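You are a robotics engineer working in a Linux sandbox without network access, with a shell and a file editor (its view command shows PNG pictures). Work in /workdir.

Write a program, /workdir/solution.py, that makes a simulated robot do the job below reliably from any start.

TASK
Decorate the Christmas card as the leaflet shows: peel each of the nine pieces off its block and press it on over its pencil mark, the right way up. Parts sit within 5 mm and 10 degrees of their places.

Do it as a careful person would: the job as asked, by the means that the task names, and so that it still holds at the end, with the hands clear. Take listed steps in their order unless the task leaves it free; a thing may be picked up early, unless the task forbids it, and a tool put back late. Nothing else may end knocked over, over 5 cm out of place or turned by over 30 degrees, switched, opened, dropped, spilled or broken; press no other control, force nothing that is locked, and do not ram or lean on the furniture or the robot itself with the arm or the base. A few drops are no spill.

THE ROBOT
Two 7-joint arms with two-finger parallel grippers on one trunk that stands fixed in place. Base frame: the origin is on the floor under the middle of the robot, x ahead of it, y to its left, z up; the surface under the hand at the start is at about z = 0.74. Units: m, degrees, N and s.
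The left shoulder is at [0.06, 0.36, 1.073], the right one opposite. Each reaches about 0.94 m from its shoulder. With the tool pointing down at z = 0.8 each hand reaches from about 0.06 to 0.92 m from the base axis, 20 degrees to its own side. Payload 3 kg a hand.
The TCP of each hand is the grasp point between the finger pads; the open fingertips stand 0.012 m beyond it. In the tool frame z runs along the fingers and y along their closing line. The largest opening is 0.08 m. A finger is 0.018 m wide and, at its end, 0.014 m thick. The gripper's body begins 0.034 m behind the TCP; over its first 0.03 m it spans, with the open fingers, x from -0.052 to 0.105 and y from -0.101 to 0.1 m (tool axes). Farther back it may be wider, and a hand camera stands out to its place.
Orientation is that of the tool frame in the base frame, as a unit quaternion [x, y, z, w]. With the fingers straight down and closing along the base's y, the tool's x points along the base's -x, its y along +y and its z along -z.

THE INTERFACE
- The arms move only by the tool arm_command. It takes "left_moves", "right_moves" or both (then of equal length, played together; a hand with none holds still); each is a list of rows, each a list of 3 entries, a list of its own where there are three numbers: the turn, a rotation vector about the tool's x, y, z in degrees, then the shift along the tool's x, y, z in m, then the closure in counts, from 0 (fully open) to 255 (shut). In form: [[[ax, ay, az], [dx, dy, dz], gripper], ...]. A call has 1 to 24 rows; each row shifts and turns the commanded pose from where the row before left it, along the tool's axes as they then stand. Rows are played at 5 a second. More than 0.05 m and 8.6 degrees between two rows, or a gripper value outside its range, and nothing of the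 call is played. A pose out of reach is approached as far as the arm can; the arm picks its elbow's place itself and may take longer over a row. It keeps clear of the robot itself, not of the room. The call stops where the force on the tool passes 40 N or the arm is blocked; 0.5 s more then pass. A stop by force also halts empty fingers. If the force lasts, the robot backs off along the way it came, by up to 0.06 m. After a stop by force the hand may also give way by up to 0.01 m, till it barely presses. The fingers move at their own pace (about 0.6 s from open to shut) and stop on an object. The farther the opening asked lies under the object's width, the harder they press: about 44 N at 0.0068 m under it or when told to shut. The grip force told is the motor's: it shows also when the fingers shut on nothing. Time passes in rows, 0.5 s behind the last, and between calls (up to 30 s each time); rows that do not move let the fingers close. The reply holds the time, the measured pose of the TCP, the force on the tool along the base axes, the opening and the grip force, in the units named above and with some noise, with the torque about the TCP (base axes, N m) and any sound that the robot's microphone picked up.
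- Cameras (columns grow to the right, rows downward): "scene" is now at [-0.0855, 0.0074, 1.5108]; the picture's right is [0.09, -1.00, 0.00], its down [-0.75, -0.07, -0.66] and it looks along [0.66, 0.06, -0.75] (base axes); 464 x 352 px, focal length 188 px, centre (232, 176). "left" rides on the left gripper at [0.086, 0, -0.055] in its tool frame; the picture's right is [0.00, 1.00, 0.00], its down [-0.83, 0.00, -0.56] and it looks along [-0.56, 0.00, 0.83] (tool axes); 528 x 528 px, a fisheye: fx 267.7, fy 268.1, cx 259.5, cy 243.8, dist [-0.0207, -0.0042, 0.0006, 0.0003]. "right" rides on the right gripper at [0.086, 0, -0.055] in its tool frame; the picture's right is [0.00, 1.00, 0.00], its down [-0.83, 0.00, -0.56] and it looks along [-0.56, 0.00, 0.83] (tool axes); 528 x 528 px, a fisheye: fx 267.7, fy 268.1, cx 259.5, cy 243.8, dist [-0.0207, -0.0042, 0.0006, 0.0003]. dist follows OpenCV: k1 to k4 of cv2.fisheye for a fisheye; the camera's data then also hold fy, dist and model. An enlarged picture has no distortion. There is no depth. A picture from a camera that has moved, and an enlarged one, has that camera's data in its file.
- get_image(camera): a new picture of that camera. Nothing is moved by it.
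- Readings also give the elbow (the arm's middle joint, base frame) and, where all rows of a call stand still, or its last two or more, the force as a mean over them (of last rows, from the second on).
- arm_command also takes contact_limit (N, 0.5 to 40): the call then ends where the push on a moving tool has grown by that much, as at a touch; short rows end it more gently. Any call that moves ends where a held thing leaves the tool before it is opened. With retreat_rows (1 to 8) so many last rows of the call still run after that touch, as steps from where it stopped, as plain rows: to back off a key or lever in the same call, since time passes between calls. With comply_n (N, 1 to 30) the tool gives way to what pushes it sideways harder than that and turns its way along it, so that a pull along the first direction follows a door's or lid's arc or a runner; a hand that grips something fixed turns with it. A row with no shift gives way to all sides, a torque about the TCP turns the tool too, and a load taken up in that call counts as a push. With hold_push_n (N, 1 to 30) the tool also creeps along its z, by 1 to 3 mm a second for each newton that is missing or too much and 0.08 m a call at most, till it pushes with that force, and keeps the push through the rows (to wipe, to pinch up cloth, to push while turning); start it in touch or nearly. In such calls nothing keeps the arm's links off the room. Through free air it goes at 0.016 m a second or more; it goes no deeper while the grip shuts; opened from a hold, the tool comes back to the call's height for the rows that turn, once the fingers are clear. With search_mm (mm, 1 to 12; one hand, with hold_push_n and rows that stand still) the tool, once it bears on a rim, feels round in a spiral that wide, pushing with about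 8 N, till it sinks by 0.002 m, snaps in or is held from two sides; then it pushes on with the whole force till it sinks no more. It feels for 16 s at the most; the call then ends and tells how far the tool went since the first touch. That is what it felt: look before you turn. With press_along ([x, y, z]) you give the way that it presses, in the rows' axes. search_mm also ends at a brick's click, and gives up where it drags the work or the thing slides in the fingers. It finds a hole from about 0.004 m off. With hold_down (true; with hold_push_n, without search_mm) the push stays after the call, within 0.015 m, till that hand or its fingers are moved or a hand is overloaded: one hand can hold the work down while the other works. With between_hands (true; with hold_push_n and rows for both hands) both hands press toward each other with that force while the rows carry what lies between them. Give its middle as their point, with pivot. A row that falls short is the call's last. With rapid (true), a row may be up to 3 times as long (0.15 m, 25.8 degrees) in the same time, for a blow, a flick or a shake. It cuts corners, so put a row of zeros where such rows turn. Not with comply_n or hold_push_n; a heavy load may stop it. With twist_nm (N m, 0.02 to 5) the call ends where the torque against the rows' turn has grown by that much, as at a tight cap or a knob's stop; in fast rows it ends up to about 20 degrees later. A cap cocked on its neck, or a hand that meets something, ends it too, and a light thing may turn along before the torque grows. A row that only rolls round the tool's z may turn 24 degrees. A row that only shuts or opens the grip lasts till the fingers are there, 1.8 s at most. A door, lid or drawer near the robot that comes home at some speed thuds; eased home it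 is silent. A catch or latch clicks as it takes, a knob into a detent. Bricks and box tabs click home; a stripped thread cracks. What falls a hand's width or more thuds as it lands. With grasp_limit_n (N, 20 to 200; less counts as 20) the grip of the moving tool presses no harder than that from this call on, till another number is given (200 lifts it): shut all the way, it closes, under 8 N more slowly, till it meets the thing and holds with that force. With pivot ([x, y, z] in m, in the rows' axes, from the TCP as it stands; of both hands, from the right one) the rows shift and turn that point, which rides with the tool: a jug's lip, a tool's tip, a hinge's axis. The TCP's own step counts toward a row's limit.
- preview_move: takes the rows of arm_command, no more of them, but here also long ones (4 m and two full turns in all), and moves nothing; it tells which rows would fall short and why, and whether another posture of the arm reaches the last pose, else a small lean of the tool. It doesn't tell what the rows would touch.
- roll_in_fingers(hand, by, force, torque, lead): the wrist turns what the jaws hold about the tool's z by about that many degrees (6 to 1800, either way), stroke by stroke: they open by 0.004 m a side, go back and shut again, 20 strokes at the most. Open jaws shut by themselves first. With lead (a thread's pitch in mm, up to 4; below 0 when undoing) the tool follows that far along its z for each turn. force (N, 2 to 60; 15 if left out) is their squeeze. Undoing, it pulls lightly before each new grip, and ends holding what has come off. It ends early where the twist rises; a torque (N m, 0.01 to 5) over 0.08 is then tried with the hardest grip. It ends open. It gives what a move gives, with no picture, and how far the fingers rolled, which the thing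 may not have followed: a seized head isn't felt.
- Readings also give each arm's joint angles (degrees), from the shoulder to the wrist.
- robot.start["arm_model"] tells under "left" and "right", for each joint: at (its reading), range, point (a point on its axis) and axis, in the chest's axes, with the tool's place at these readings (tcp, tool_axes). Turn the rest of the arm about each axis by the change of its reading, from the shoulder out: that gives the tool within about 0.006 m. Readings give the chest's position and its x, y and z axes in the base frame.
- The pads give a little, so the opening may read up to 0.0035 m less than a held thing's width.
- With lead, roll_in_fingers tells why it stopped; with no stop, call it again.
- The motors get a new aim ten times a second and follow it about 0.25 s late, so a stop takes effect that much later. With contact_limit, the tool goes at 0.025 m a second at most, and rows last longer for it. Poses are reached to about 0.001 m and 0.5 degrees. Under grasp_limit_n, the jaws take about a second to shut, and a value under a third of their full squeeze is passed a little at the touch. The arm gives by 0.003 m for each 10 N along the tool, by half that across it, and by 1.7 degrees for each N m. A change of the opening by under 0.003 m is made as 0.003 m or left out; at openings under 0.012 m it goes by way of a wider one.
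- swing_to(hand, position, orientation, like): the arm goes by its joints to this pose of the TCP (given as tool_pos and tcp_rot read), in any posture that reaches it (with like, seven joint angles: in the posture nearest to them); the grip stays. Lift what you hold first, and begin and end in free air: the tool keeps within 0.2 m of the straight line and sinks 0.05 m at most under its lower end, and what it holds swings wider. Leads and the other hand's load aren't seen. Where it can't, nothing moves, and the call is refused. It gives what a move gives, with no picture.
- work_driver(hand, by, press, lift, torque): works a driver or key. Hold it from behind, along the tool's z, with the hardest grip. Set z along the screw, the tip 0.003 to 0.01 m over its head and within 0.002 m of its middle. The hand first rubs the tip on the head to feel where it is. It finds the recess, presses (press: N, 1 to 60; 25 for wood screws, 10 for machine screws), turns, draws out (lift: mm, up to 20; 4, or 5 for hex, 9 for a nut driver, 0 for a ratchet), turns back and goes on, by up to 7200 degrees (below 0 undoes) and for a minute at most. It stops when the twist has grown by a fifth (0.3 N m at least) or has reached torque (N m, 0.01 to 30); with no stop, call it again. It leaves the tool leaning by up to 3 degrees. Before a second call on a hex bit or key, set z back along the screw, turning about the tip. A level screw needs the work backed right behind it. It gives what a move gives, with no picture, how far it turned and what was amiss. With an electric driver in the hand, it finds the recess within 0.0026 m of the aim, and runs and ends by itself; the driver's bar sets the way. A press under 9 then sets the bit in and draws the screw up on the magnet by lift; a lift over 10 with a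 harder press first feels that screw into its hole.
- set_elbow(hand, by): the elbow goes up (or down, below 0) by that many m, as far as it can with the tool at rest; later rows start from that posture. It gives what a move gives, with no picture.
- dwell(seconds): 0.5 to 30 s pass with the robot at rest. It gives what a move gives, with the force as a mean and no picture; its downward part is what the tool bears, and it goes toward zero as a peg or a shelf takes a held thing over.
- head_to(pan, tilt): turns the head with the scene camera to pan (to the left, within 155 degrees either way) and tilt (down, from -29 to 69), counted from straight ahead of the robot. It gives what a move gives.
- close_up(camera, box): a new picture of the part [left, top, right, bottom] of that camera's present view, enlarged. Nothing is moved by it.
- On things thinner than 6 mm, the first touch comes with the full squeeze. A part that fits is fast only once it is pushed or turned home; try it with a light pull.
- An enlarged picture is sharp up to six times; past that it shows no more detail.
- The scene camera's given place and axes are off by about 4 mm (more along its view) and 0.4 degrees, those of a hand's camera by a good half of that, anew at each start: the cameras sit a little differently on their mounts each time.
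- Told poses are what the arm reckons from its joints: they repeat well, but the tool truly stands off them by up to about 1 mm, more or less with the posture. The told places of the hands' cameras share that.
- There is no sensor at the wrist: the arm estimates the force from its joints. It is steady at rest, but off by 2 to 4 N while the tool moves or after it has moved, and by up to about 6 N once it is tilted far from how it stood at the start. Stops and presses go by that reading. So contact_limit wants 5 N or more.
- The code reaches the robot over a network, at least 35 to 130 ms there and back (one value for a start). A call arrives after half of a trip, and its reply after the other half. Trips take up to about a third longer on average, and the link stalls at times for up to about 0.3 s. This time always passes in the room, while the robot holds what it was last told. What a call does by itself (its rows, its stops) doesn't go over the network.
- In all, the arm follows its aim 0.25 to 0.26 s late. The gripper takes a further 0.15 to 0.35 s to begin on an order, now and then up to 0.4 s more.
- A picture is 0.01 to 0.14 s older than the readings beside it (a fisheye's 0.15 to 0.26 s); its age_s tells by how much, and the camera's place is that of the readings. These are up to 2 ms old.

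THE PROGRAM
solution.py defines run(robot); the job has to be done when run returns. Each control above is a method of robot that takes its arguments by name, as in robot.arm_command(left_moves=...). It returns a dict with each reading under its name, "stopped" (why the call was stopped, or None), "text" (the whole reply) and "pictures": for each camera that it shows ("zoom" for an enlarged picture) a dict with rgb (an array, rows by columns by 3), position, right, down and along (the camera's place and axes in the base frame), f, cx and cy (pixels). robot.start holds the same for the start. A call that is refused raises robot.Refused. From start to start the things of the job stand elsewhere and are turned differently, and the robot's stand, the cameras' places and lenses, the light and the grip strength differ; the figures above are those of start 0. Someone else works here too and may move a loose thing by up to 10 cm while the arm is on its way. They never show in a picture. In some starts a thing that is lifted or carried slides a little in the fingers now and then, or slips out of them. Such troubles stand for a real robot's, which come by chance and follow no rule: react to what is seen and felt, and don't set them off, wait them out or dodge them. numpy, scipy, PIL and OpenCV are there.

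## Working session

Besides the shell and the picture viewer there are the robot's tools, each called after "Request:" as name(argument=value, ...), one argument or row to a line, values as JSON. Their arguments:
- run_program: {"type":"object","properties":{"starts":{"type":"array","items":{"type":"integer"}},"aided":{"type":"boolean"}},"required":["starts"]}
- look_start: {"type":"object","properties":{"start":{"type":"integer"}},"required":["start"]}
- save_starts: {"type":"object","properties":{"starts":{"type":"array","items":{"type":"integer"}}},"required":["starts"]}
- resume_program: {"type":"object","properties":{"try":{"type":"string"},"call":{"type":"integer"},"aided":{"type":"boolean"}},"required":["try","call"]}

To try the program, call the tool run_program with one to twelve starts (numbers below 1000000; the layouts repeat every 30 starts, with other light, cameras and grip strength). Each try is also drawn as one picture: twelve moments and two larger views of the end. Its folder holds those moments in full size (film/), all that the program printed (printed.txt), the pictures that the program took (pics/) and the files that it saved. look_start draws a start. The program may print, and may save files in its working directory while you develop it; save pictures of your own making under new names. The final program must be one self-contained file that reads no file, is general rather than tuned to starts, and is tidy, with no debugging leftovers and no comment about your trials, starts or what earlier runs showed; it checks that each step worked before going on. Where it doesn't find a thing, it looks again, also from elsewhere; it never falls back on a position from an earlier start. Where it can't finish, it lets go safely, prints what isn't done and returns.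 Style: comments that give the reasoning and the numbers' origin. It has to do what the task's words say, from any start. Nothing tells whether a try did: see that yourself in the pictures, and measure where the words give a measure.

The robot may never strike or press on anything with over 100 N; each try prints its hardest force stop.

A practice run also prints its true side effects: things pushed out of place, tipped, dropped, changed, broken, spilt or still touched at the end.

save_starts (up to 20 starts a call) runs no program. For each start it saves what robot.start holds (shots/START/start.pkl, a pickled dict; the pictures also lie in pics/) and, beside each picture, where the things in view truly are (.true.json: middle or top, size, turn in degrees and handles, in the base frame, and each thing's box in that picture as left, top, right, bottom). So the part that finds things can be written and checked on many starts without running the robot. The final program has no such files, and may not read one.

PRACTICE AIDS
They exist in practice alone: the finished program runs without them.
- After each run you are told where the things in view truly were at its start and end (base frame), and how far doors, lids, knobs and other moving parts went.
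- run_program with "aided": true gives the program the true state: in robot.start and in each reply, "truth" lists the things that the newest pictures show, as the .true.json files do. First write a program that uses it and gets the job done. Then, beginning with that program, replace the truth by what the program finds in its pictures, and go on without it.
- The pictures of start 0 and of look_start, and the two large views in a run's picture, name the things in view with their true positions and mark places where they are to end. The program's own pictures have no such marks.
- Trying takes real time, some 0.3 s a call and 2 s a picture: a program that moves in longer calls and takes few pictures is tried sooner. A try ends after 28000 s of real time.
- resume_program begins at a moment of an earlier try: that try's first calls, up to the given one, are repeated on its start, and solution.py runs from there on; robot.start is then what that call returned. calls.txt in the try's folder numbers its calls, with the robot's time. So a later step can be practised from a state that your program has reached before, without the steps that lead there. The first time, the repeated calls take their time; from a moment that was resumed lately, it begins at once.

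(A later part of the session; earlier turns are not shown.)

View /workdir/v/a.png

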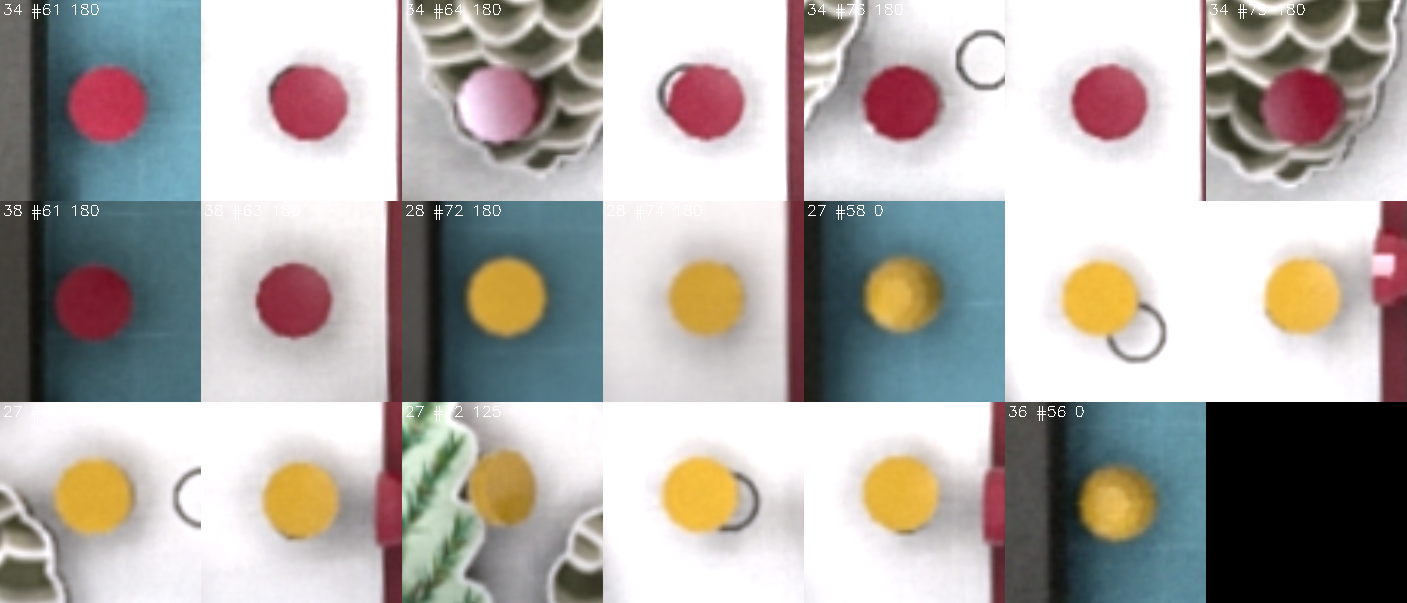

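```bash
cd /workdir; ls; wc -l src/*; cat src/a_head.py src/b_vision.py
```

```text
body.py
body_aided1.py
clr.py
collect.py
common.py
dat.py
dev.py
err.py
exp.py
exp_drag.py
exp_drop.py
exp_pull.py
inhand.py
lf.py
mk.sh
outlines.pkl
pics
rep.py
rep2.py
runs
sh.sh
shots
solution.py
src
src_v2
start0
t1.py
t10.py
t2.py
t3.py
t4.py
t5.py
t6.py
t7.py
t8.py
t9.py
tab.py
v
vis.py
  161 src/a_head.py
  216 src/b_vision.py
  161 src/c_piece.py
   81 src/d_motion.py
  388 src/e_job.py
 1007 total
"""Decorates the Christmas card: peels nine pieces off their blocks and presses them on their pencil marks.

1. Find the card, touch it once with each hand for its height, and fit each hand camera's mount to
   three views of the card's border.
2. Read the pencil marks off the card. Find the pieces on the board by the marks' outlines and keep a
   top view of each, by which it is known again later: on its block, in the fingers or where it fell.
3. In the leaflet's order: look, grip by the edges, peel, hover over the mark, measure piece and card in
   one picture, set down, press on with the fingertips, and look whether it sits right.
4. Check the whole card and redo what is off.

A pose is (x, y, z, yaw): metres in the base frame and degrees. Yaw 0 is the right way up as the robot
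sees it, so a thing's own x runs up the card and its own y to the left.
"""
from dataclasses import dataclass
from itertools import product

import cv2
import numpy as np
from scipy import ndimage, optimize
from scipy.spatial.transform import Rotation

MM = 1e-3

# The kit, measured in top views and by touch.
CARD_HALF = np.array([84.5, 59.0]) * MM     # the cream field inside the red border
BORDER = 4.5 * MM                           # the red border
PLINTH_HALF = np.array([114, 94]) * MM      # the dark plinth that the card lies on
STOP_MIDDLE, STOP_HALF = np.array([84.5, 59.5]) * MM, 10 * MM   # the white stops round the card's corners
BOARD_END = 180 * MM                        # from the card to the middle of the blocks on either side
STOP_TOP = 1 * MM                           # the stops, from the card's face
BLOCK_TOP = -2 * MM                         # the blocks' tops and the plinth, from the card's face
BOARD_TOP = -11 * MM                        # the teal board, from the card's face
MARK_INSET = 2.1 * MM                       # from the inside of a pencil line to the piece's edge
OUTLINE_CELL = 0.25 * MM                    # a third of a pencil line's width
PATTERN_CELL = 0.5 * MM                     # a hand camera's pixel at 0.13 m

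# The hand, from the robot's description.
TIP = 12 * MM                               # fingertips beyond the TCP
FINGER = np.array([18, 14.7]) * MM          # a fingertip's width, and its thickness with the pad
CAMERA = np.array([86, 0, -55]) * MM        # hand camera in the tool frame
CAMERA_TO_TOOL = np.array([[0, -0.83, -0.56], [1, 0, 0], [0, -0.56, 0.83]])
DOWN = np.diag([-1.0, 1.0, -1.0])           # fingers down, closing along y: hand yaw 0
WIDE = 80 * MM
REACH = 0.78                                # level, from the shoulder, with the fingers down at the table

# Where to look for the card first: all that both hands reach, 0.02 m over the table's 0.74.
TABLE, TABLE_HALF = np.array([0.55, 0, 0.761, 0]), (0.35, 0.45)

# How to work.
LOW, WHOLE_CARD, HIGH = 0.13, 0.165, 0.2    # camera heights for the longest piece, the card, an end of the board
CLEAR = 16 * MM             # over the card: 6 mm over the tallest piece
CARRY_STEP = 35 * MM        # a row with a piece in the fingers
GRIP = 20                   # N, the lightest grip there is
RELEASE = 4 * MM            # the opening reads about 1.3 mm short, and 3 mm is its smallest change
PRESS_DEPTH = 5 * MM        # the arm gives about 1 mm for 2.3 N, so this is a thumb's press of 11 N
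PRESS_FORCE = 7             # N that have to show for it; the reading is off by up to 4 N
GOOD_SHIFT, GOOD_TURN = 3.5 * MM, 7     # the task's 5 mm and 10 degrees, less the error of a sighting
ATTEMPTS = 12
# Correlations. A piece in plain view scores over 0.85, and anything else under 0.65.
ROUGH_MATCH, MATCH, SURE_MATCH = 0.45, 0.72, 0.85


@dataclass(frozen=True)
class Kind:
    """One sort of piece. Sizes are in mm, up the card and across it."""
    name: str
    size: tuple
    height: float
    grip_yaw: float         # 0 closes the fingers across the card, 90 along it: where the neighbours leave room
    grip_up: float = 0      # grip point, mm up from the middle
    tip_rise: float = 0.5   # fingertips, mm over the underside: low for a full hold, yet off the card
    paint: str = ""         # plain pieces are told by this colour, printed ones by their print
    mark: tuple = None      # size of the mark's outline, if it is not the piece's
    bias: tuple = (0, 0)    # mm to the left and degrees off the mark, to make room for a finger


# The twig is held on two of its lobes. The gap between it and the small cone is 16.8 mm, and a finger
# that lets go needs 16.7 mm, so both give way a little, well inside the 5 mm and 10 degrees allowed.
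TWIG = Kind("fir twig", (97, 29), 3.5, 0, grip_up=-5, bias=(1.0, 2.0))
GARLAND = Kind("holly garland", (24, 96), 3.5, 90)
LARGE_CONE = Kind("large pine cone", (54, 40), 3.5, 90)
SMALL_CONE = Kind("small pine cone", (35, 27), 3.5, 0, bias=(-1.5, 0))
STRIP = Kind("greeting strip", (16, 62), 3.5, 0)
# The bow is held high by its loops, so that the finger passes over the end of the strip.
BOW = Kind("ribbon bow", (28, 40), 10, 0, grip_up=3, tip_rise=5, paint="red", mark=(16, 30))
# A jewel is a dome: the fingers ride up on it unless they meet its very rim.
RED_JEWEL = Kind("red jewel", (12, 12), 6, 90, tip_rise=0, paint="red")
GOLD_JEWEL = Kind("gold jewel", (12, 12), 6, 90, tip_rise=0, paint="gold")
# The leaflet's order; its jewels run red, gold, red from the top of the card. The large cone goes on
# before the small one because a finger needs the small one's place.
LEAFLET = (TWIG, GARLAND, LARGE_CONE, SMALL_CONE, STRIP, BOW, RED_JEWEL, GOLD_JEWEL, RED_JEWEL)
# The bow's mark is only its glue pad. This is the left half of its outline from above, in mm.
BOW_HALF = ((11.5, 0), (10, 4), (14, 20), (1, 20), (3, 5), (-8.5, 15.5), (-14, 8), (1, 0))


# ---------------------------------------------------------------- plane geometry

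def turn(yaw):
    c, s = np.cos(np.radians(yaw)), np.sin(np.radians(yaw))
    return np.array([[c, -s, 0], [s, c, 0], [0, 0, 1]])


def wrap(angle, period=360):
    return (angle + period / 2) % period - period / 2


def to_base(pose, local):
    """Base-frame places of points given as (x, y) in the frame of a pose."""
    return np.asarray(local) @ turn(pose[3])[:, :2].T + pose[:3]


def to_local(pose, points):
    return (np.asarray(points)[..., :2] - pose[:2]) @ turn(pose[3])[:2, :2]


def compose(pose, inner):
    """The base-frame pose of `inner`, which is given in the frame of `pose`."""
    return np.append(to_base(pose, inner[:2]) + [0, 0, inner[2]], pose[3] + inner[3])


def relative(pose, other):
    """The pose `other` in the frame of `pose`."""
    return np.array([*to_local(pose, other), other[2] - pose[2], wrap(other[3] - pose[3])])


def at_height(pose, z):
    return np.array([pose[0], pose[1], z, pose[3]])


def distance(a, b):
    return float(np.hypot(*(np.asarray(a)[:2] - np.asarray(b)[:2])))


def grid(half, cell):
    """(x, y) of the cells of a centred map; its rows run along x, its columns along y."""
    nx, ny = np.ceil(np.broadcast_to(half, 2) / cell).astype(int)
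    return np.stack(np.meshgrid(np.arange(-nx, nx + 1), np.arange(-ny, ny + 1), indexing="ij"), -1) * cell


def sample(values, cell, local):
    """A centred map's values at the given (x, y); zero outside it."""
    index = np.moveaxis(np.asarray(local) / cell + (np.array(values.shape) - 1) / 2, -1, 0)
    return ndimage.map_coordinates(values.astype(np.float32), index, order=1)


def grown(mask, cell, by):
    """The mask grown by a distance, or shrunk by a negative one."""
    if by < 0:
        return ndimage.distance_transform_edt(mask) * cell > -by
    return ndimage.distance_transform_edt(~mask) * cell <= by


def regions(mask, cell, smallest, largest):
    """The mask's connected regions within these areas, their holes filled."""
    labels, _ = ndimage.label(mask)
    for number, box in enumerate(ndimage.find_objects(labels), 1):
        part = ndimage.binary_fill_holes(labels[box] == number)
        if smallest < part.sum() * cell ** 2 < largest:
            region = np.zeros_like(mask)
            region[box] = part
            yield region


# ---------------------------------------------------------------- pictures

class Picture:
    """A picture with its camera; `mount` corrects the told camera pose and `white` the colour cast."""

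    def __init__(self, data, opening=None, mount=np.zeros(6), white=np.ones(3)):
        self.data, self.opening = data, opening
        self.rgb = np.asarray(data["rgb"], np.float32) / np.float32(white)
        self.origin, self.axes = self.mounted(mount)

    def mounted(self, mount):
        axes = np.column_stack([self.data[key] for key in ("right", "down", "along")])
        return self.data["position"] + axes @ mount[:3], axes @ Rotation.from_rotvec(mount[3:]).as_matrix()

    def colours(self, points):
        """Colours at an (n, m) array of base-frame points, and which of them the camera can see."""
        rays = (points - self.origin) @ self.axes
        radius = np.hypot(rays[..., 0], rays[..., 1]) + 1e-12
        angle = np.arctan2(radius, rays[..., 2])
        seen = angle < np.radians(59)               # the fisheye's image circle ends at 62 degrees
        angle = np.minimum(angle, 1.2)
        if self.data.get("model") == "fisheye":
            spread = angle * (1 + sum(k * angle ** (2 * i + 2) for i, k in enumerate(self.data["dist"])))
        else:
            spread = np.tan(angle)
        u = self.data["cx"] + self.data["f"] * spread * rays[..., 0] / radius
        v = self.data["cy"] + self.data.get("fy", self.data["f"]) * spread * rays[..., 1] / radius
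        seen &= (u > 1) & (v > 1) & (u < self.rgb.shape[1] - 2) & (v < self.rgb.shape[0] - 2)
        if self.opening is not None:
            # Where each ray crosses the fingers' front face tells whether a finger or the palm hides it.
            tool = rays @ CAMERA_TO_TOOL.T
            crossing = CAMERA + tool * ((CAMERA[0] - FINGER[0] / 2) / np.maximum(-tool[..., :1], 1e-6))
            aside, depth = np.abs(crossing[..., 1]) - self.opening / 2, crossing[..., 2]
            finger = (depth < TIP + 3 * MM) & (aside > -MM) & (aside < 18 * MM + 0.8 * np.maximum(-depth, 0))
            seen &= ~((tool[..., 0] < 0) & (finger | (depth < -20 * MM)))
        rgb = cv2.remap(self.rgb, u.astype(np.float32), v.astype(np.float32), cv2.INTER_LINEAR)
        return rgb, seen

    def at_height(self, pose, z):
        """A pose moved along its line of sight to a known height: a picture tells direction best."""
        ray = pose[:3] - self.origin
        return np.append(self.origin + ray * (z - self.origin[2]) / ray[2], pose[3])

    def top_view(self, pose, half, cell):
        """The level plane through the pose as a centred map in the pose's frame."""
        return self.colours(to_base(pose, grid(half, cell)))


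def log_ratio(rgb, a, b):
    """Log ratio of two channels: shade does not change it. The offset calms the grain in the dark."""
    return np.log((rgb[..., a] + 6) / (rgb[..., b] + 6))


def ramp(values, low, high):
    return np.clip((values - low) / (high - low), 0, 1)


def painted(rgb, paint):
    """0 to 1 for how red or gold a colour is. With the card as white, log(r/g) is about 1 on red paint
    and under 0.4 on the wood, and log(g/b) over 1 on gold and under 0.5 on the wood and the blocks."""
    redness = log_ratio(rgb, 0, 1)
    if paint == "red":
        return ramp(redness, 0.35, 0.75)
    return ramp(log_ratio(rgb, 1, 2), 0.45, 0.85) * ramp(redness, -0.05, 0.1)


def print_detail(rgb, seen, cell):
    """The 1 to 5 mm detail of the log brightness, which the hand's soft shadows leave alone."""
    def blur(size):
        return (cv2.GaussianBlur(brightness * weight, (0, 0), size / cell)
                / (cv2.GaussianBlur(weight, (0, 0), size / cell) + 1e-6))
    brightness, weight = np.log(rgb.mean(-1) + 8), seen.astype(np.float32)
    return (blur(0.6 * MM) - blur(2.5 * MM)) * weight


def search(values, pattern, weight, pattern_cell, cell, yaws, allowed=None):
    """Best place of a pattern in a centred map by normalised correlation: its pose there, and its score."""
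    values = values.astype(np.float32)
    reach = np.linalg.norm(grid(np.array(weight.shape) // 2, 1)[weight > 0], axis=-1).max() * pattern_cell
    cells, best = grid(reach, cell), (None, -1.0)
    places = grid(np.array(values.shape) // 2, 1) * cell
    for yaw in yaws:
        local = cells @ turn(yaw)[:2, :2]
        mask, turned = sample(weight, pattern_cell, local), sample(pattern, pattern_cell, local)
        turned = turned - np.average(turned, weights=mask)
        product, total, squares = (cv2.filter2D(image, -1, kernel.astype(np.float32), borderType=cv2.BORDER_CONSTANT)
                                   for image, kernel in ((values, turned * mask), (values, mask), (values ** 2, mask)))
        energy = np.sum(mask * turned ** 2)
        # The floor keeps the grain of a blank surface from scoring like the real thing.
        score = product / np.sqrt(np.maximum(squares - total ** 2 / mask.sum(), 0.1 * energy) * energy)
        if allowed is not None:
            score = np.where(allowed, score, -1)
        index = np.unravel_index(np.argmax(score), score.shape)
        if score[index] > best[1]:
            best = np.array([*places[index], 0, yaw]), float(score[index])
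    return best


# ---------------------------------------------------------------- the card

def spot_card(picture, around, half):
    """Rough pose and score of the most card-like thing near a pose: a bright field on a dark plinth."""
    cell = 3 * MM
    rgb, seen = picture.top_view(around, half, cell)
    if not seen.any():
        return around, 0.0
    brightness = np.log(rgb[..., 1] + 8)
    brightness = (brightness - np.median(brightness[seen])) * seen
    field = np.all(np.abs(grid(PLINTH_HALF, cell)) < CARD_HALF, axis=-1).astype(float)
    pose, score = search(brightness, field, np.ones_like(field), cell, cell, np.arange(-88, 90, 4.0))
    return compose(around, pose), score


def border_points(picture, card, reach):
    """Where the cream field meets the red border, looked for within `reach` of where the pose puts it.

    Gives the points, the outward normals of their sides in the card's frame, and the normals of all the
    places where a point should have been found.
    """
    step = 0.25 * MM
    offsets = np.arange(-reach - 3 * MM, reach + 3 * MM, step)
    normals = np.repeat([[1, 0], [-1, 0], [0, 1], [0, -1]], 40, axis=0)
    along = np.tile(np.linspace(-0.94, 0.94, 40), 4)[:, None]
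    feet = (normals + along * normals[:, ::-1]) * CARD_HALF
    rgb, seen = picture.colours(to_base(card, feet[:, None] + offsets[:, None] * normals[:, None]))
    fall = -ndimage.gaussian_filter1d(rgb[..., 1], 0.6 * MM / step, axis=1, order=1)
    redness = ndimage.uniform_filter1d(log_ratio(rgb, 0, 1), 6, axis=1)
    lag = int(2 * MM / step)    # the middle of the 4.5 mm border
    clear = ndimage.minimum_filter1d(seen, 2 * lag + 1, axis=1) & (np.abs(offsets) < reach)
    fall *= clear & (np.roll(redness, -lag, axis=1) - np.roll(redness, lag, axis=1) > 0.25)
    peak = np.argmax(fall, axis=1)
    expected, found = clear[:, len(offsets) // 2], fall.max(axis=1) > 0
    points = to_base(card, feet + offsets[peak][:, None] * normals)
    return points[found], normals[found], normals[expected]


def border_misses(card, points, normals):
    return np.sum(to_local(card, points) * normals - CARD_HALF * np.abs(normals), axis=1)


def fit_card(picture, guess, free_height=False):
    """The card's pose from its border, starting within 10 mm of the truth; None if it is not there."""
    card = np.array(guess, float)
    free = [0, 1, 2, 3] if free_height else [0, 1, 3]
    for reach in (12 * MM, 6 * MM, 3 * MM):
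        points, normals, expected = border_points(picture, card, reach)
        if len(points) < 15:
            return None
        rays = points - picture.origin

        def misses(values):
            card[free] = values
            on_plane = picture.origin + rays * ((card[2] - picture.origin[2]) / rays[:, 2:])
            return border_misses(card, on_plane, normals)
        fit = optimize.least_squares(misses, card[free], x_scale=np.array([MM, MM, MM, 1])[free],
                                     loss="soft_l1", f_scale=0.3 * MM)
        good = np.abs(misses(fit.x)) < 1.5 * MM
    # Both directions have to be pinned by a fair share of the border that is in view.
    pinned = np.abs(normals[good]).sum(axis=0)
    return card if np.all(pinned >= np.maximum(4, 0.25 * np.abs(expected).sum(axis=0))) else None


def fit_mount(views, card_z):
    """The camera's error on its mount from (picture, rough card pose) pairs taken at several hand yaws.

    Gives the error (shift and turn in the camera's axes), the card's pose and the rms miss of the fit.
    """
    sightings = []
    for picture, card in views:
        points, normals, _ = border_points(picture, card, 2 * MM)
        sightings.append((picture, (points - picture.origin) @ picture.axes, normals))
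    spread = np.array([2.5 * MM] * 3 + [np.radians(0.25)] * 3)     # as the robot's description gives it

    def misses(values):
        card, result = np.insert(values[6:], 2, card_z), []
        for picture, rays, normals in sightings:
            origin, axes = picture.mounted(values[:6])
            rays = rays @ axes.T
            result.append(border_misses(card, origin + rays * ((card_z - origin[2]) / rays[:, 2:]), normals))
        return np.concatenate(result + [values[:6] / spread * MM])
    start = np.concatenate([np.zeros(6), np.delete(views[0][1], 2)])
    fit = optimize.least_squares(misses, start, x_scale=[*spread, MM, MM, 1], loss="soft_l1", f_scale=0.5 * MM)
    return fit.x[:6], np.insert(fit.x[6:], 2, card_z), float(np.sqrt(np.mean(fit.fun ** 2)))


def read_marks(pictures, card):
    """For each step of the leaflet: its mark's middle on the card and the outline of its piece as a
    centred map of OUTLINE_CELL. None unless all nine are found."""
    cell = OUTLINE_CELL
    lines, weights = 0, 1e-9
    for picture in pictures:
        rgb, seen = picture.top_view(card, CARD_HALF, cell)
        # The card's green print hardly shows in the green channel. Near views count for more.
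        line = cv2.morphologyEx(np.log(rgb[..., 1] + 8), cv2.MORPH_BLACKHAT, np.ones((15, 15)))
        weight = seen / np.linalg.norm(to_base(card, grid(CARD_HALF, cell)) - picture.origin, axis=-1) ** 6
        lines, weights = lines + line * weight, weights + weight
    lines = lines / weights
    for share in (0.4, 0.3, 0.5, 0.2):      # of a pencil line's depth; the lines cover about 4 % of the card
        outlines = []
        for inside in regions(lines < share * np.percentile(lines, 98), cell, 30 * MM ** 2, 3000 * MM ** 2):
            outline = grown(inside, cell, MARK_INSET)
            cells = grid(CARD_HALF, cell)[outline]
            middle, size = (cells.max(axis=0) + cells.min(axis=0)) / 2, np.ptp(cells, axis=0)
            outlines.append((middle, size, sample(outline, cell, grid(size / 2 + 5 * MM, cell) + middle) > 0.5))
        outlines.sort(key=lambda found: -found[0][0])
        marks = []
        for kind in LEAFLET:
            fits = [np.abs(size / MM - (kind.mark or kind.size)).max() < 4 for _, size, _ in outlines]
            if any(fits):
                middle, _, outline = outlines.pop(fits.index(True))
                marks.append((middle, outline))
        if len(marks) == len(LEAFLET):
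            return marks
    return None
```

```bash
cd /workdir; cat src/c_piece.py src/d_motion.py
```

```text
# ---------------------------------------------------------------- the pieces

def off_teal(rgb, seen, cell):
    """0 on the teal board and 1 on anything warmer, with the dark green inside a pale rim closed."""
    warmth = cv2.GaussianBlur(log_ratio(rgb, 0, 2), (0, 0), 0.8)
    teal = seen & (log_ratio(rgb, 0, 1) < -0.15) & (warmth < -0.15)
    if teal.sum() < 100:
        return np.ones(seen.shape)
    values = np.where(seen, ramp(warmth / np.median(warmth[teal]), 0.7, 0.2), 1)
    for region in regions(values > 0.5, cell, 50 * MM ** 2, 3000 * MM ** 2):
        values[ndimage.binary_erosion(region, iterations=round(MM / cell))] = 1
    return values


def inside(outline, pose, points):
    return sample(outline, OUTLINE_CELL, to_local(pose, points)) > 0.5


def points_of(outline, every=1):
    return (grid(np.array(outline.shape) // 2, 1) * OUTLINE_CELL)[::every, ::every][outline[::every, ::every]]


def best_of(matches):
    return max(matches, key=lambda match: match[1])


class Piece:
    """One step of the leaflet: what the piece looks like, where it is and where it belongs.

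    A piece's pose is that of the middle of its underside. `mark`, `block` and `place` are such poses in
    the card's frame, so that they follow when the board is moved.
    """

    def __init__(self, kind, middle, outline):
        self.kind, self.mark = kind, np.array([*middle, 0, 0])
        self.block = self.place = self.hand = None
        self.pressed = self.learnt = False
        self.slope = np.zeros(2)    # of its underside, along its own x and y
        self.tried = []             # where the hand has reached for it, in the card's frame
        self.pad = outline          # the sticky part, which it stands on and which its block is cut to
        self.sole = points_of(grown(outline, OUTLINE_CELL, -MM), 4)
        if kind is BOW:
            corners = np.vstack([BOW_HALF, np.array(BOW_HALF[::-1]) * [1, -1]]) * MM / OUTLINE_CELL
            outline = np.zeros(grid(25 * MM, OUTLINE_CELL).shape[:2], np.uint8)
            cv2.fillPoly(outline, [np.round(corners[:, ::-1] + len(outline) // 2).astype(np.int32)], 1)
        self.outline = outline > 0
        # A finger is too wide for the notches of an outline, so the rim is its convex hull.
        hull = cv2.convexHull(cv2.findNonZero(self.outline.astype(np.uint8)))
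        self.rim = points_of(cv2.polylines(np.zeros(outline.shape, np.uint8), [hull], True, 1) > 0)
        self.round = kind.size[0] == kind.size[1]
        # A print lies on the top face. A raised piece is measured by its near edges, at its foot.
        self.face = 0.5 * MM if kind.paint else kind.height * MM
        # Until a print is learnt, the pattern is the silhouette with a margin round it. That cannot tell
        # a strip from one turned half round, but the kit lays its pieces out more or less upright.
        self.cells = grid(np.array(kind.size) / 2 * MM + 4 * MM, PATTERN_CELL)
        self.silhouette = sample(self.outline, OUTLINE_CELL, self.cells) > 0.5
        self.pattern = cv2.GaussianBlur(self.silhouette.astype(np.float32), (0, 0), 0.7 * MM / PATTERN_CELL)
        self.weight = grown(self.silhouette, PATTERN_CELL, 3 * MM)
        self.look = self.paint_look if kind.paint else off_teal
        self.ways = (0, 180) if kind is BOW else (0,)

    def learn(self, picture, pose):
        """Keeps the print as seen at this pose, clear of the edge, where the background would mix in."""
        rgb, seen = picture.colours(to_base(pose + [0, 0, self.face, 0], self.cells))
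        self.pattern = print_detail(rgb, seen, PATTERN_CELL)
        self.weight = grown(self.silhouette, PATTERN_CELL, -1.5 * MM) & seen
        self.look, self.ways, self.learnt = print_detail, (0, 180), True

    def paint_look(self, rgb, seen, cell):
        return cv2.GaussianBlur(painted(rgb, self.kind.paint).astype(np.float32), (0, 0), 0.5 * MM / cell) * seen

    def usual_yaw(self):
        return self.hand.handy(self.kind.grip_yaw)

    def holds(self):
        """Ways to take the piece: the hand's pose in its frame, the two points that the pads meet, and a
        price for differing from the usual grip and for edges that would turn it or wedge it out."""
        for extra, aside in product(range(-180, 180, 15), (0, 4, -4, 8, -8, 14, -14, 22, -22)):
            grip = compose(np.array([self.kind.grip_up * MM, 0, 0, self.kind.grip_yaw + extra]), [aside * MM, 0, 0, 0])
            rim = to_local(grip, self.rim)
            under, inner = (rim[np.abs(rim[:, 0]) < FINGER[0] / 2 - margin] for margin in (0, 2 * MM))
            if len(inner) == 0:
                continue
            left, right = (under[side * under[:, 1] > np.max(side * under[:, 1]) - 0.5 * MM] for side in (1, -1))
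            width = np.ptp(under[:, 1])
            skew = max(0, left[:, 0].min() - right[:, 0].max(), right[:, 0].min() - left[:, 0].max()) / width
            wedge = (width - np.ptp(inner[:, 1])) / (4 * MM)
            price = 0 if extra % 180 == 0 and aside == 0 else (
                0.5 + abs(wrap(extra, 180)) / 180 + abs(aside) / 16 + 10 * max(0, skew - 0.1) + 10 * max(0, wedge - 0.2))
            contacts = np.array([[left[:, 0].mean(), under[:, 1].max()], [right[:, 0].mean(), under[:, 1].min()]])
            yield compose(grip, [0, contacts[:, 1].mean(), 0, 0]), to_base(grip, contacts)[:, :2], width, price

    def in_place(self):
        off = relative(self.mark, self.place)
        return np.linalg.norm(off[:3]) < GOOD_SHIFT and (self.round or abs(off[3]) < GOOD_TURN)

    def done(self):
        return self.pressed and self.place is not None and self.in_place()

    def telling(self, picture, pose):
        """The pattern's cells that count from this camera: not what a raised piece's body may cover
        behind its foot, nor its top, where the light glints."""
        if not self.kind.paint:
            return self.weight
        lean = to_local(pose, picture.origin) * self.kind.height * MM / (pose[2] - picture.origin[2])
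        body = np.any([sample(self.silhouette, PATTERN_CELL, self.cells - share * lean) > 0.5
                       for share in (0.25, 0.5, 0.75, 1)], axis=0)
        top = sample(grown(self.silhouette, PATTERN_CELL, -2.5 * MM), PATTERN_CELL, self.cells - 0.9 * lean) > 0.5
        return self.weight & (self.silhouette | ~body) & ~top

    def find(self, picture, around, reach, swing, avoid=()):
        """The piece's pose within `reach` and `swing` degrees of a pose, and the score of the match.

        `avoid` lists (piece, pose) of the other pieces, which a mere colour or shape could be taken for.
        """
        cell, radius = MM, np.linalg.norm(self.rim, axis=1).max()
        half = reach + radius + 6 * MM
        places = grid(half, cell)
        allowed = np.linalg.norm(places, axis=-1) <= reach
        for other, pose in () if self.learnt else avoid:
            allowed &= ~inside(other.outline, pose, to_base(around, places))
        # Steps of yaw that move the piece's ends by 2.5 mm, about the grain of a print.
        steps = 0 if self.round else int(np.ceil(np.radians(swing) * radius / (2.5 * MM)))
        values = self.look(*picture.top_view(around + [0, 0, self.face, 0], half, cell), cell)
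        pose, _ = search(values, self.pattern, self.telling(picture, around), PATTERN_CELL, cell,
                         np.linspace(-swing, swing, 2 * steps + 1) if steps else [0], allowed)
        return (around, 0.0) if pose is None else self.refine(picture, compose(around, pose))

    def refine(self, picture, pose):
        """Fits the pose closely. A print's perspective also gives its height and lets it be tilted."""
        plane = pose + [0, 0, self.face, 0]
        rgb, seen = picture.top_view(plane, self.cells[-1, -1] + 10 * MM, PATTERN_CELL)
        values = self.look(rgb, seen, PATTERN_CELL)
        used = self.telling(picture, pose) & (sample(seen, PATTERN_CELL, self.cells) > 0.5)
        if used.sum() < 0.25 * self.weight.sum():
            return pose, 0.0
        points = np.column_stack([self.cells[used], np.zeros(used.sum())])
        eye = np.append(to_local(plane, picture.origin), picture.origin[2] - plane[2])

        def normalised(v):
            return (v - v.mean()) / (np.linalg.norm(v - v.mean()) + 1e-9)
        wanted = normalised(self.pattern[used])
        free = [0, 1] if self.round else [0, 1, 2, 3, 4, 5] if self.learnt else [0, 1, 5]
        change = np.zeros(6)    # shift in mm and turn in degrees

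        def misses(trial):
            change[free] = trial
            rays = Rotation.from_rotvec(change[3:], degrees=True).apply(points) + change[:3] * MM - eye
            on_plane = (eye - rays * (eye[2] / rays[:, 2:]))[:, :2]
            # A weak pull toward level and the expected height settles what the picture leaves open.
            return np.append(normalised(sample(values, PATTERN_CELL, on_plane)) - wanted,
                             change[2:5] * [0.02, 0.005, 0.005])

        def slopes(trial):
            here = misses(trial)
            return np.column_stack([(misses(trial + nudge) - here) / 0.05 for nudge in 0.05 * np.eye(len(free))])
        fit = optimize.least_squares(misses, np.zeros(len(free)), slopes, xtol=1e-3, ftol=1e-3, max_nfev=20)
        score = 1 - np.sum(misses(fit.x)[:-3] ** 2) / 2
        return compose(pose, np.append(change[:3] * MM, change[5])), float(score)


# ---------------------------------------------------------------- the hands

class Trouble(Exception):
    """The job cannot go on."""


class Missed(Exception):
    """A step did not work; look again and retry."""


class Hand:
    """One arm. Its pose is the measured one of the point between the fingertips."""

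    def __init__(self, robot, name):
        self.robot, self.name = robot, name
        self.side = 1 if name == "left" else -1
        self.outward = -90 * self.side      # the yaw that puts the camera on the hand's own side
        self.mid_yaw = -40 * self.side      # 90 degrees more meet the wrist's end, or turn the camera to the leaflet
        self.shoulder = np.array([0.06, 0.36 * self.side])
        self.tip, self.mount, self.white = TIP, np.zeros(6), np.ones(3)
        self.closure = 0
        self.read(robot.start)

    def read(self, reply):
        self.rotation = Rotation.from_quat(reply[self.name + "_tcp_rot"]).as_matrix()
        ahead = -self.rotation[:, 0]
        yaw = self.mid_yaw + wrap(np.degrees(np.arctan2(ahead[1], ahead[0])) - self.mid_yaw)
        self.pose = np.append(reply[self.name + "_tool_pos"], yaw) - [0, 0, self.tip, 0]
        self.opening, self.push = reply[self.name + "_grip_width"], reply[self.name + "_force"][2]
        # Squeezing, yet kept open: the narrowest piece is 12 mm wide.
        self.holding = reply[self.name + "_finger_force"] > GRIP / 2 and self.opening > 6 * MM

    def handy(self, yaw):
        """Of the two yaws with the same closing line, the one nearer the middle of the wrist's range."""
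        return self.mid_yaw + wrap(yaw - self.mid_yaw, 180)

    def picture(self):
        data = self.robot.get_image(camera=self.name)["pictures"][self.name]
        return Picture(data, self.opening, self.mount, self.white)


def finger_prints(pose, inner, outer):
    """Points under the fingertips while their opening goes from `inner` to `outer`, with 1 mm to spare."""
    points = grid([FINGER[0] / 2 + MM, outer / 2 + FINGER[1]], MM)
    return to_base(pose, points[np.abs(points[..., 1]) > inner / 2 + MM])


class Path:
    """Rows for one hand. They start from the measured pose, so that no error adds up from call to call."""

    def __init__(self, hand):
        self.hand, self.rows = hand, []
        self.pose, self.rotation, self.closure = hand.pose, hand.rotation, hand.closure

    def to(self, pose, step=45 * MM, opening=None):
        """A straight line, in rows under the limits of 0.05 m and 8.6 degrees; it also takes out any lean."""
        if opening is not None:
            self.closure = int(round(255 * np.clip(1 - opening / WIDE, 0, 1)))
        lean = Rotation.from_matrix(DOWN @ turn(-self.pose[3]) @ self.rotation).as_rotvec(degrees=True)
        start, change = self.pose, pose - self.pose
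        count = int(np.ceil(max(1, np.linalg.norm(change[:3]) / step, np.linalg.norm([change[3], *lean]) / 8.3)))
        for share in np.arange(1, count + 1) / count:
            goal = start + share * change
            rotation = turn(goal[3]) @ DOWN @ Rotation.from_rotvec(lean * (1 - share), degrees=True).as_matrix()
            self.rows.append([Rotation.from_matrix(self.rotation.T @ rotation).as_rotvec(degrees=True).tolist(),
                              (self.rotation.T @ (goal - self.pose)[:3]).tolist(), self.closure])
            self.pose, self.rotation = goal, rotation
        return self

    def height(self, z, step=45 * MM):
        return self.to(at_height(self.pose, z), step)

    def rise(self, z):
        return self.height(z) if self.pose[2] < z - 2 * MM else self

    def hold(self, rows=1, opening=None):
        for _ in range(rows):
            self.to(self.pose, opening=opening)
        return self
```

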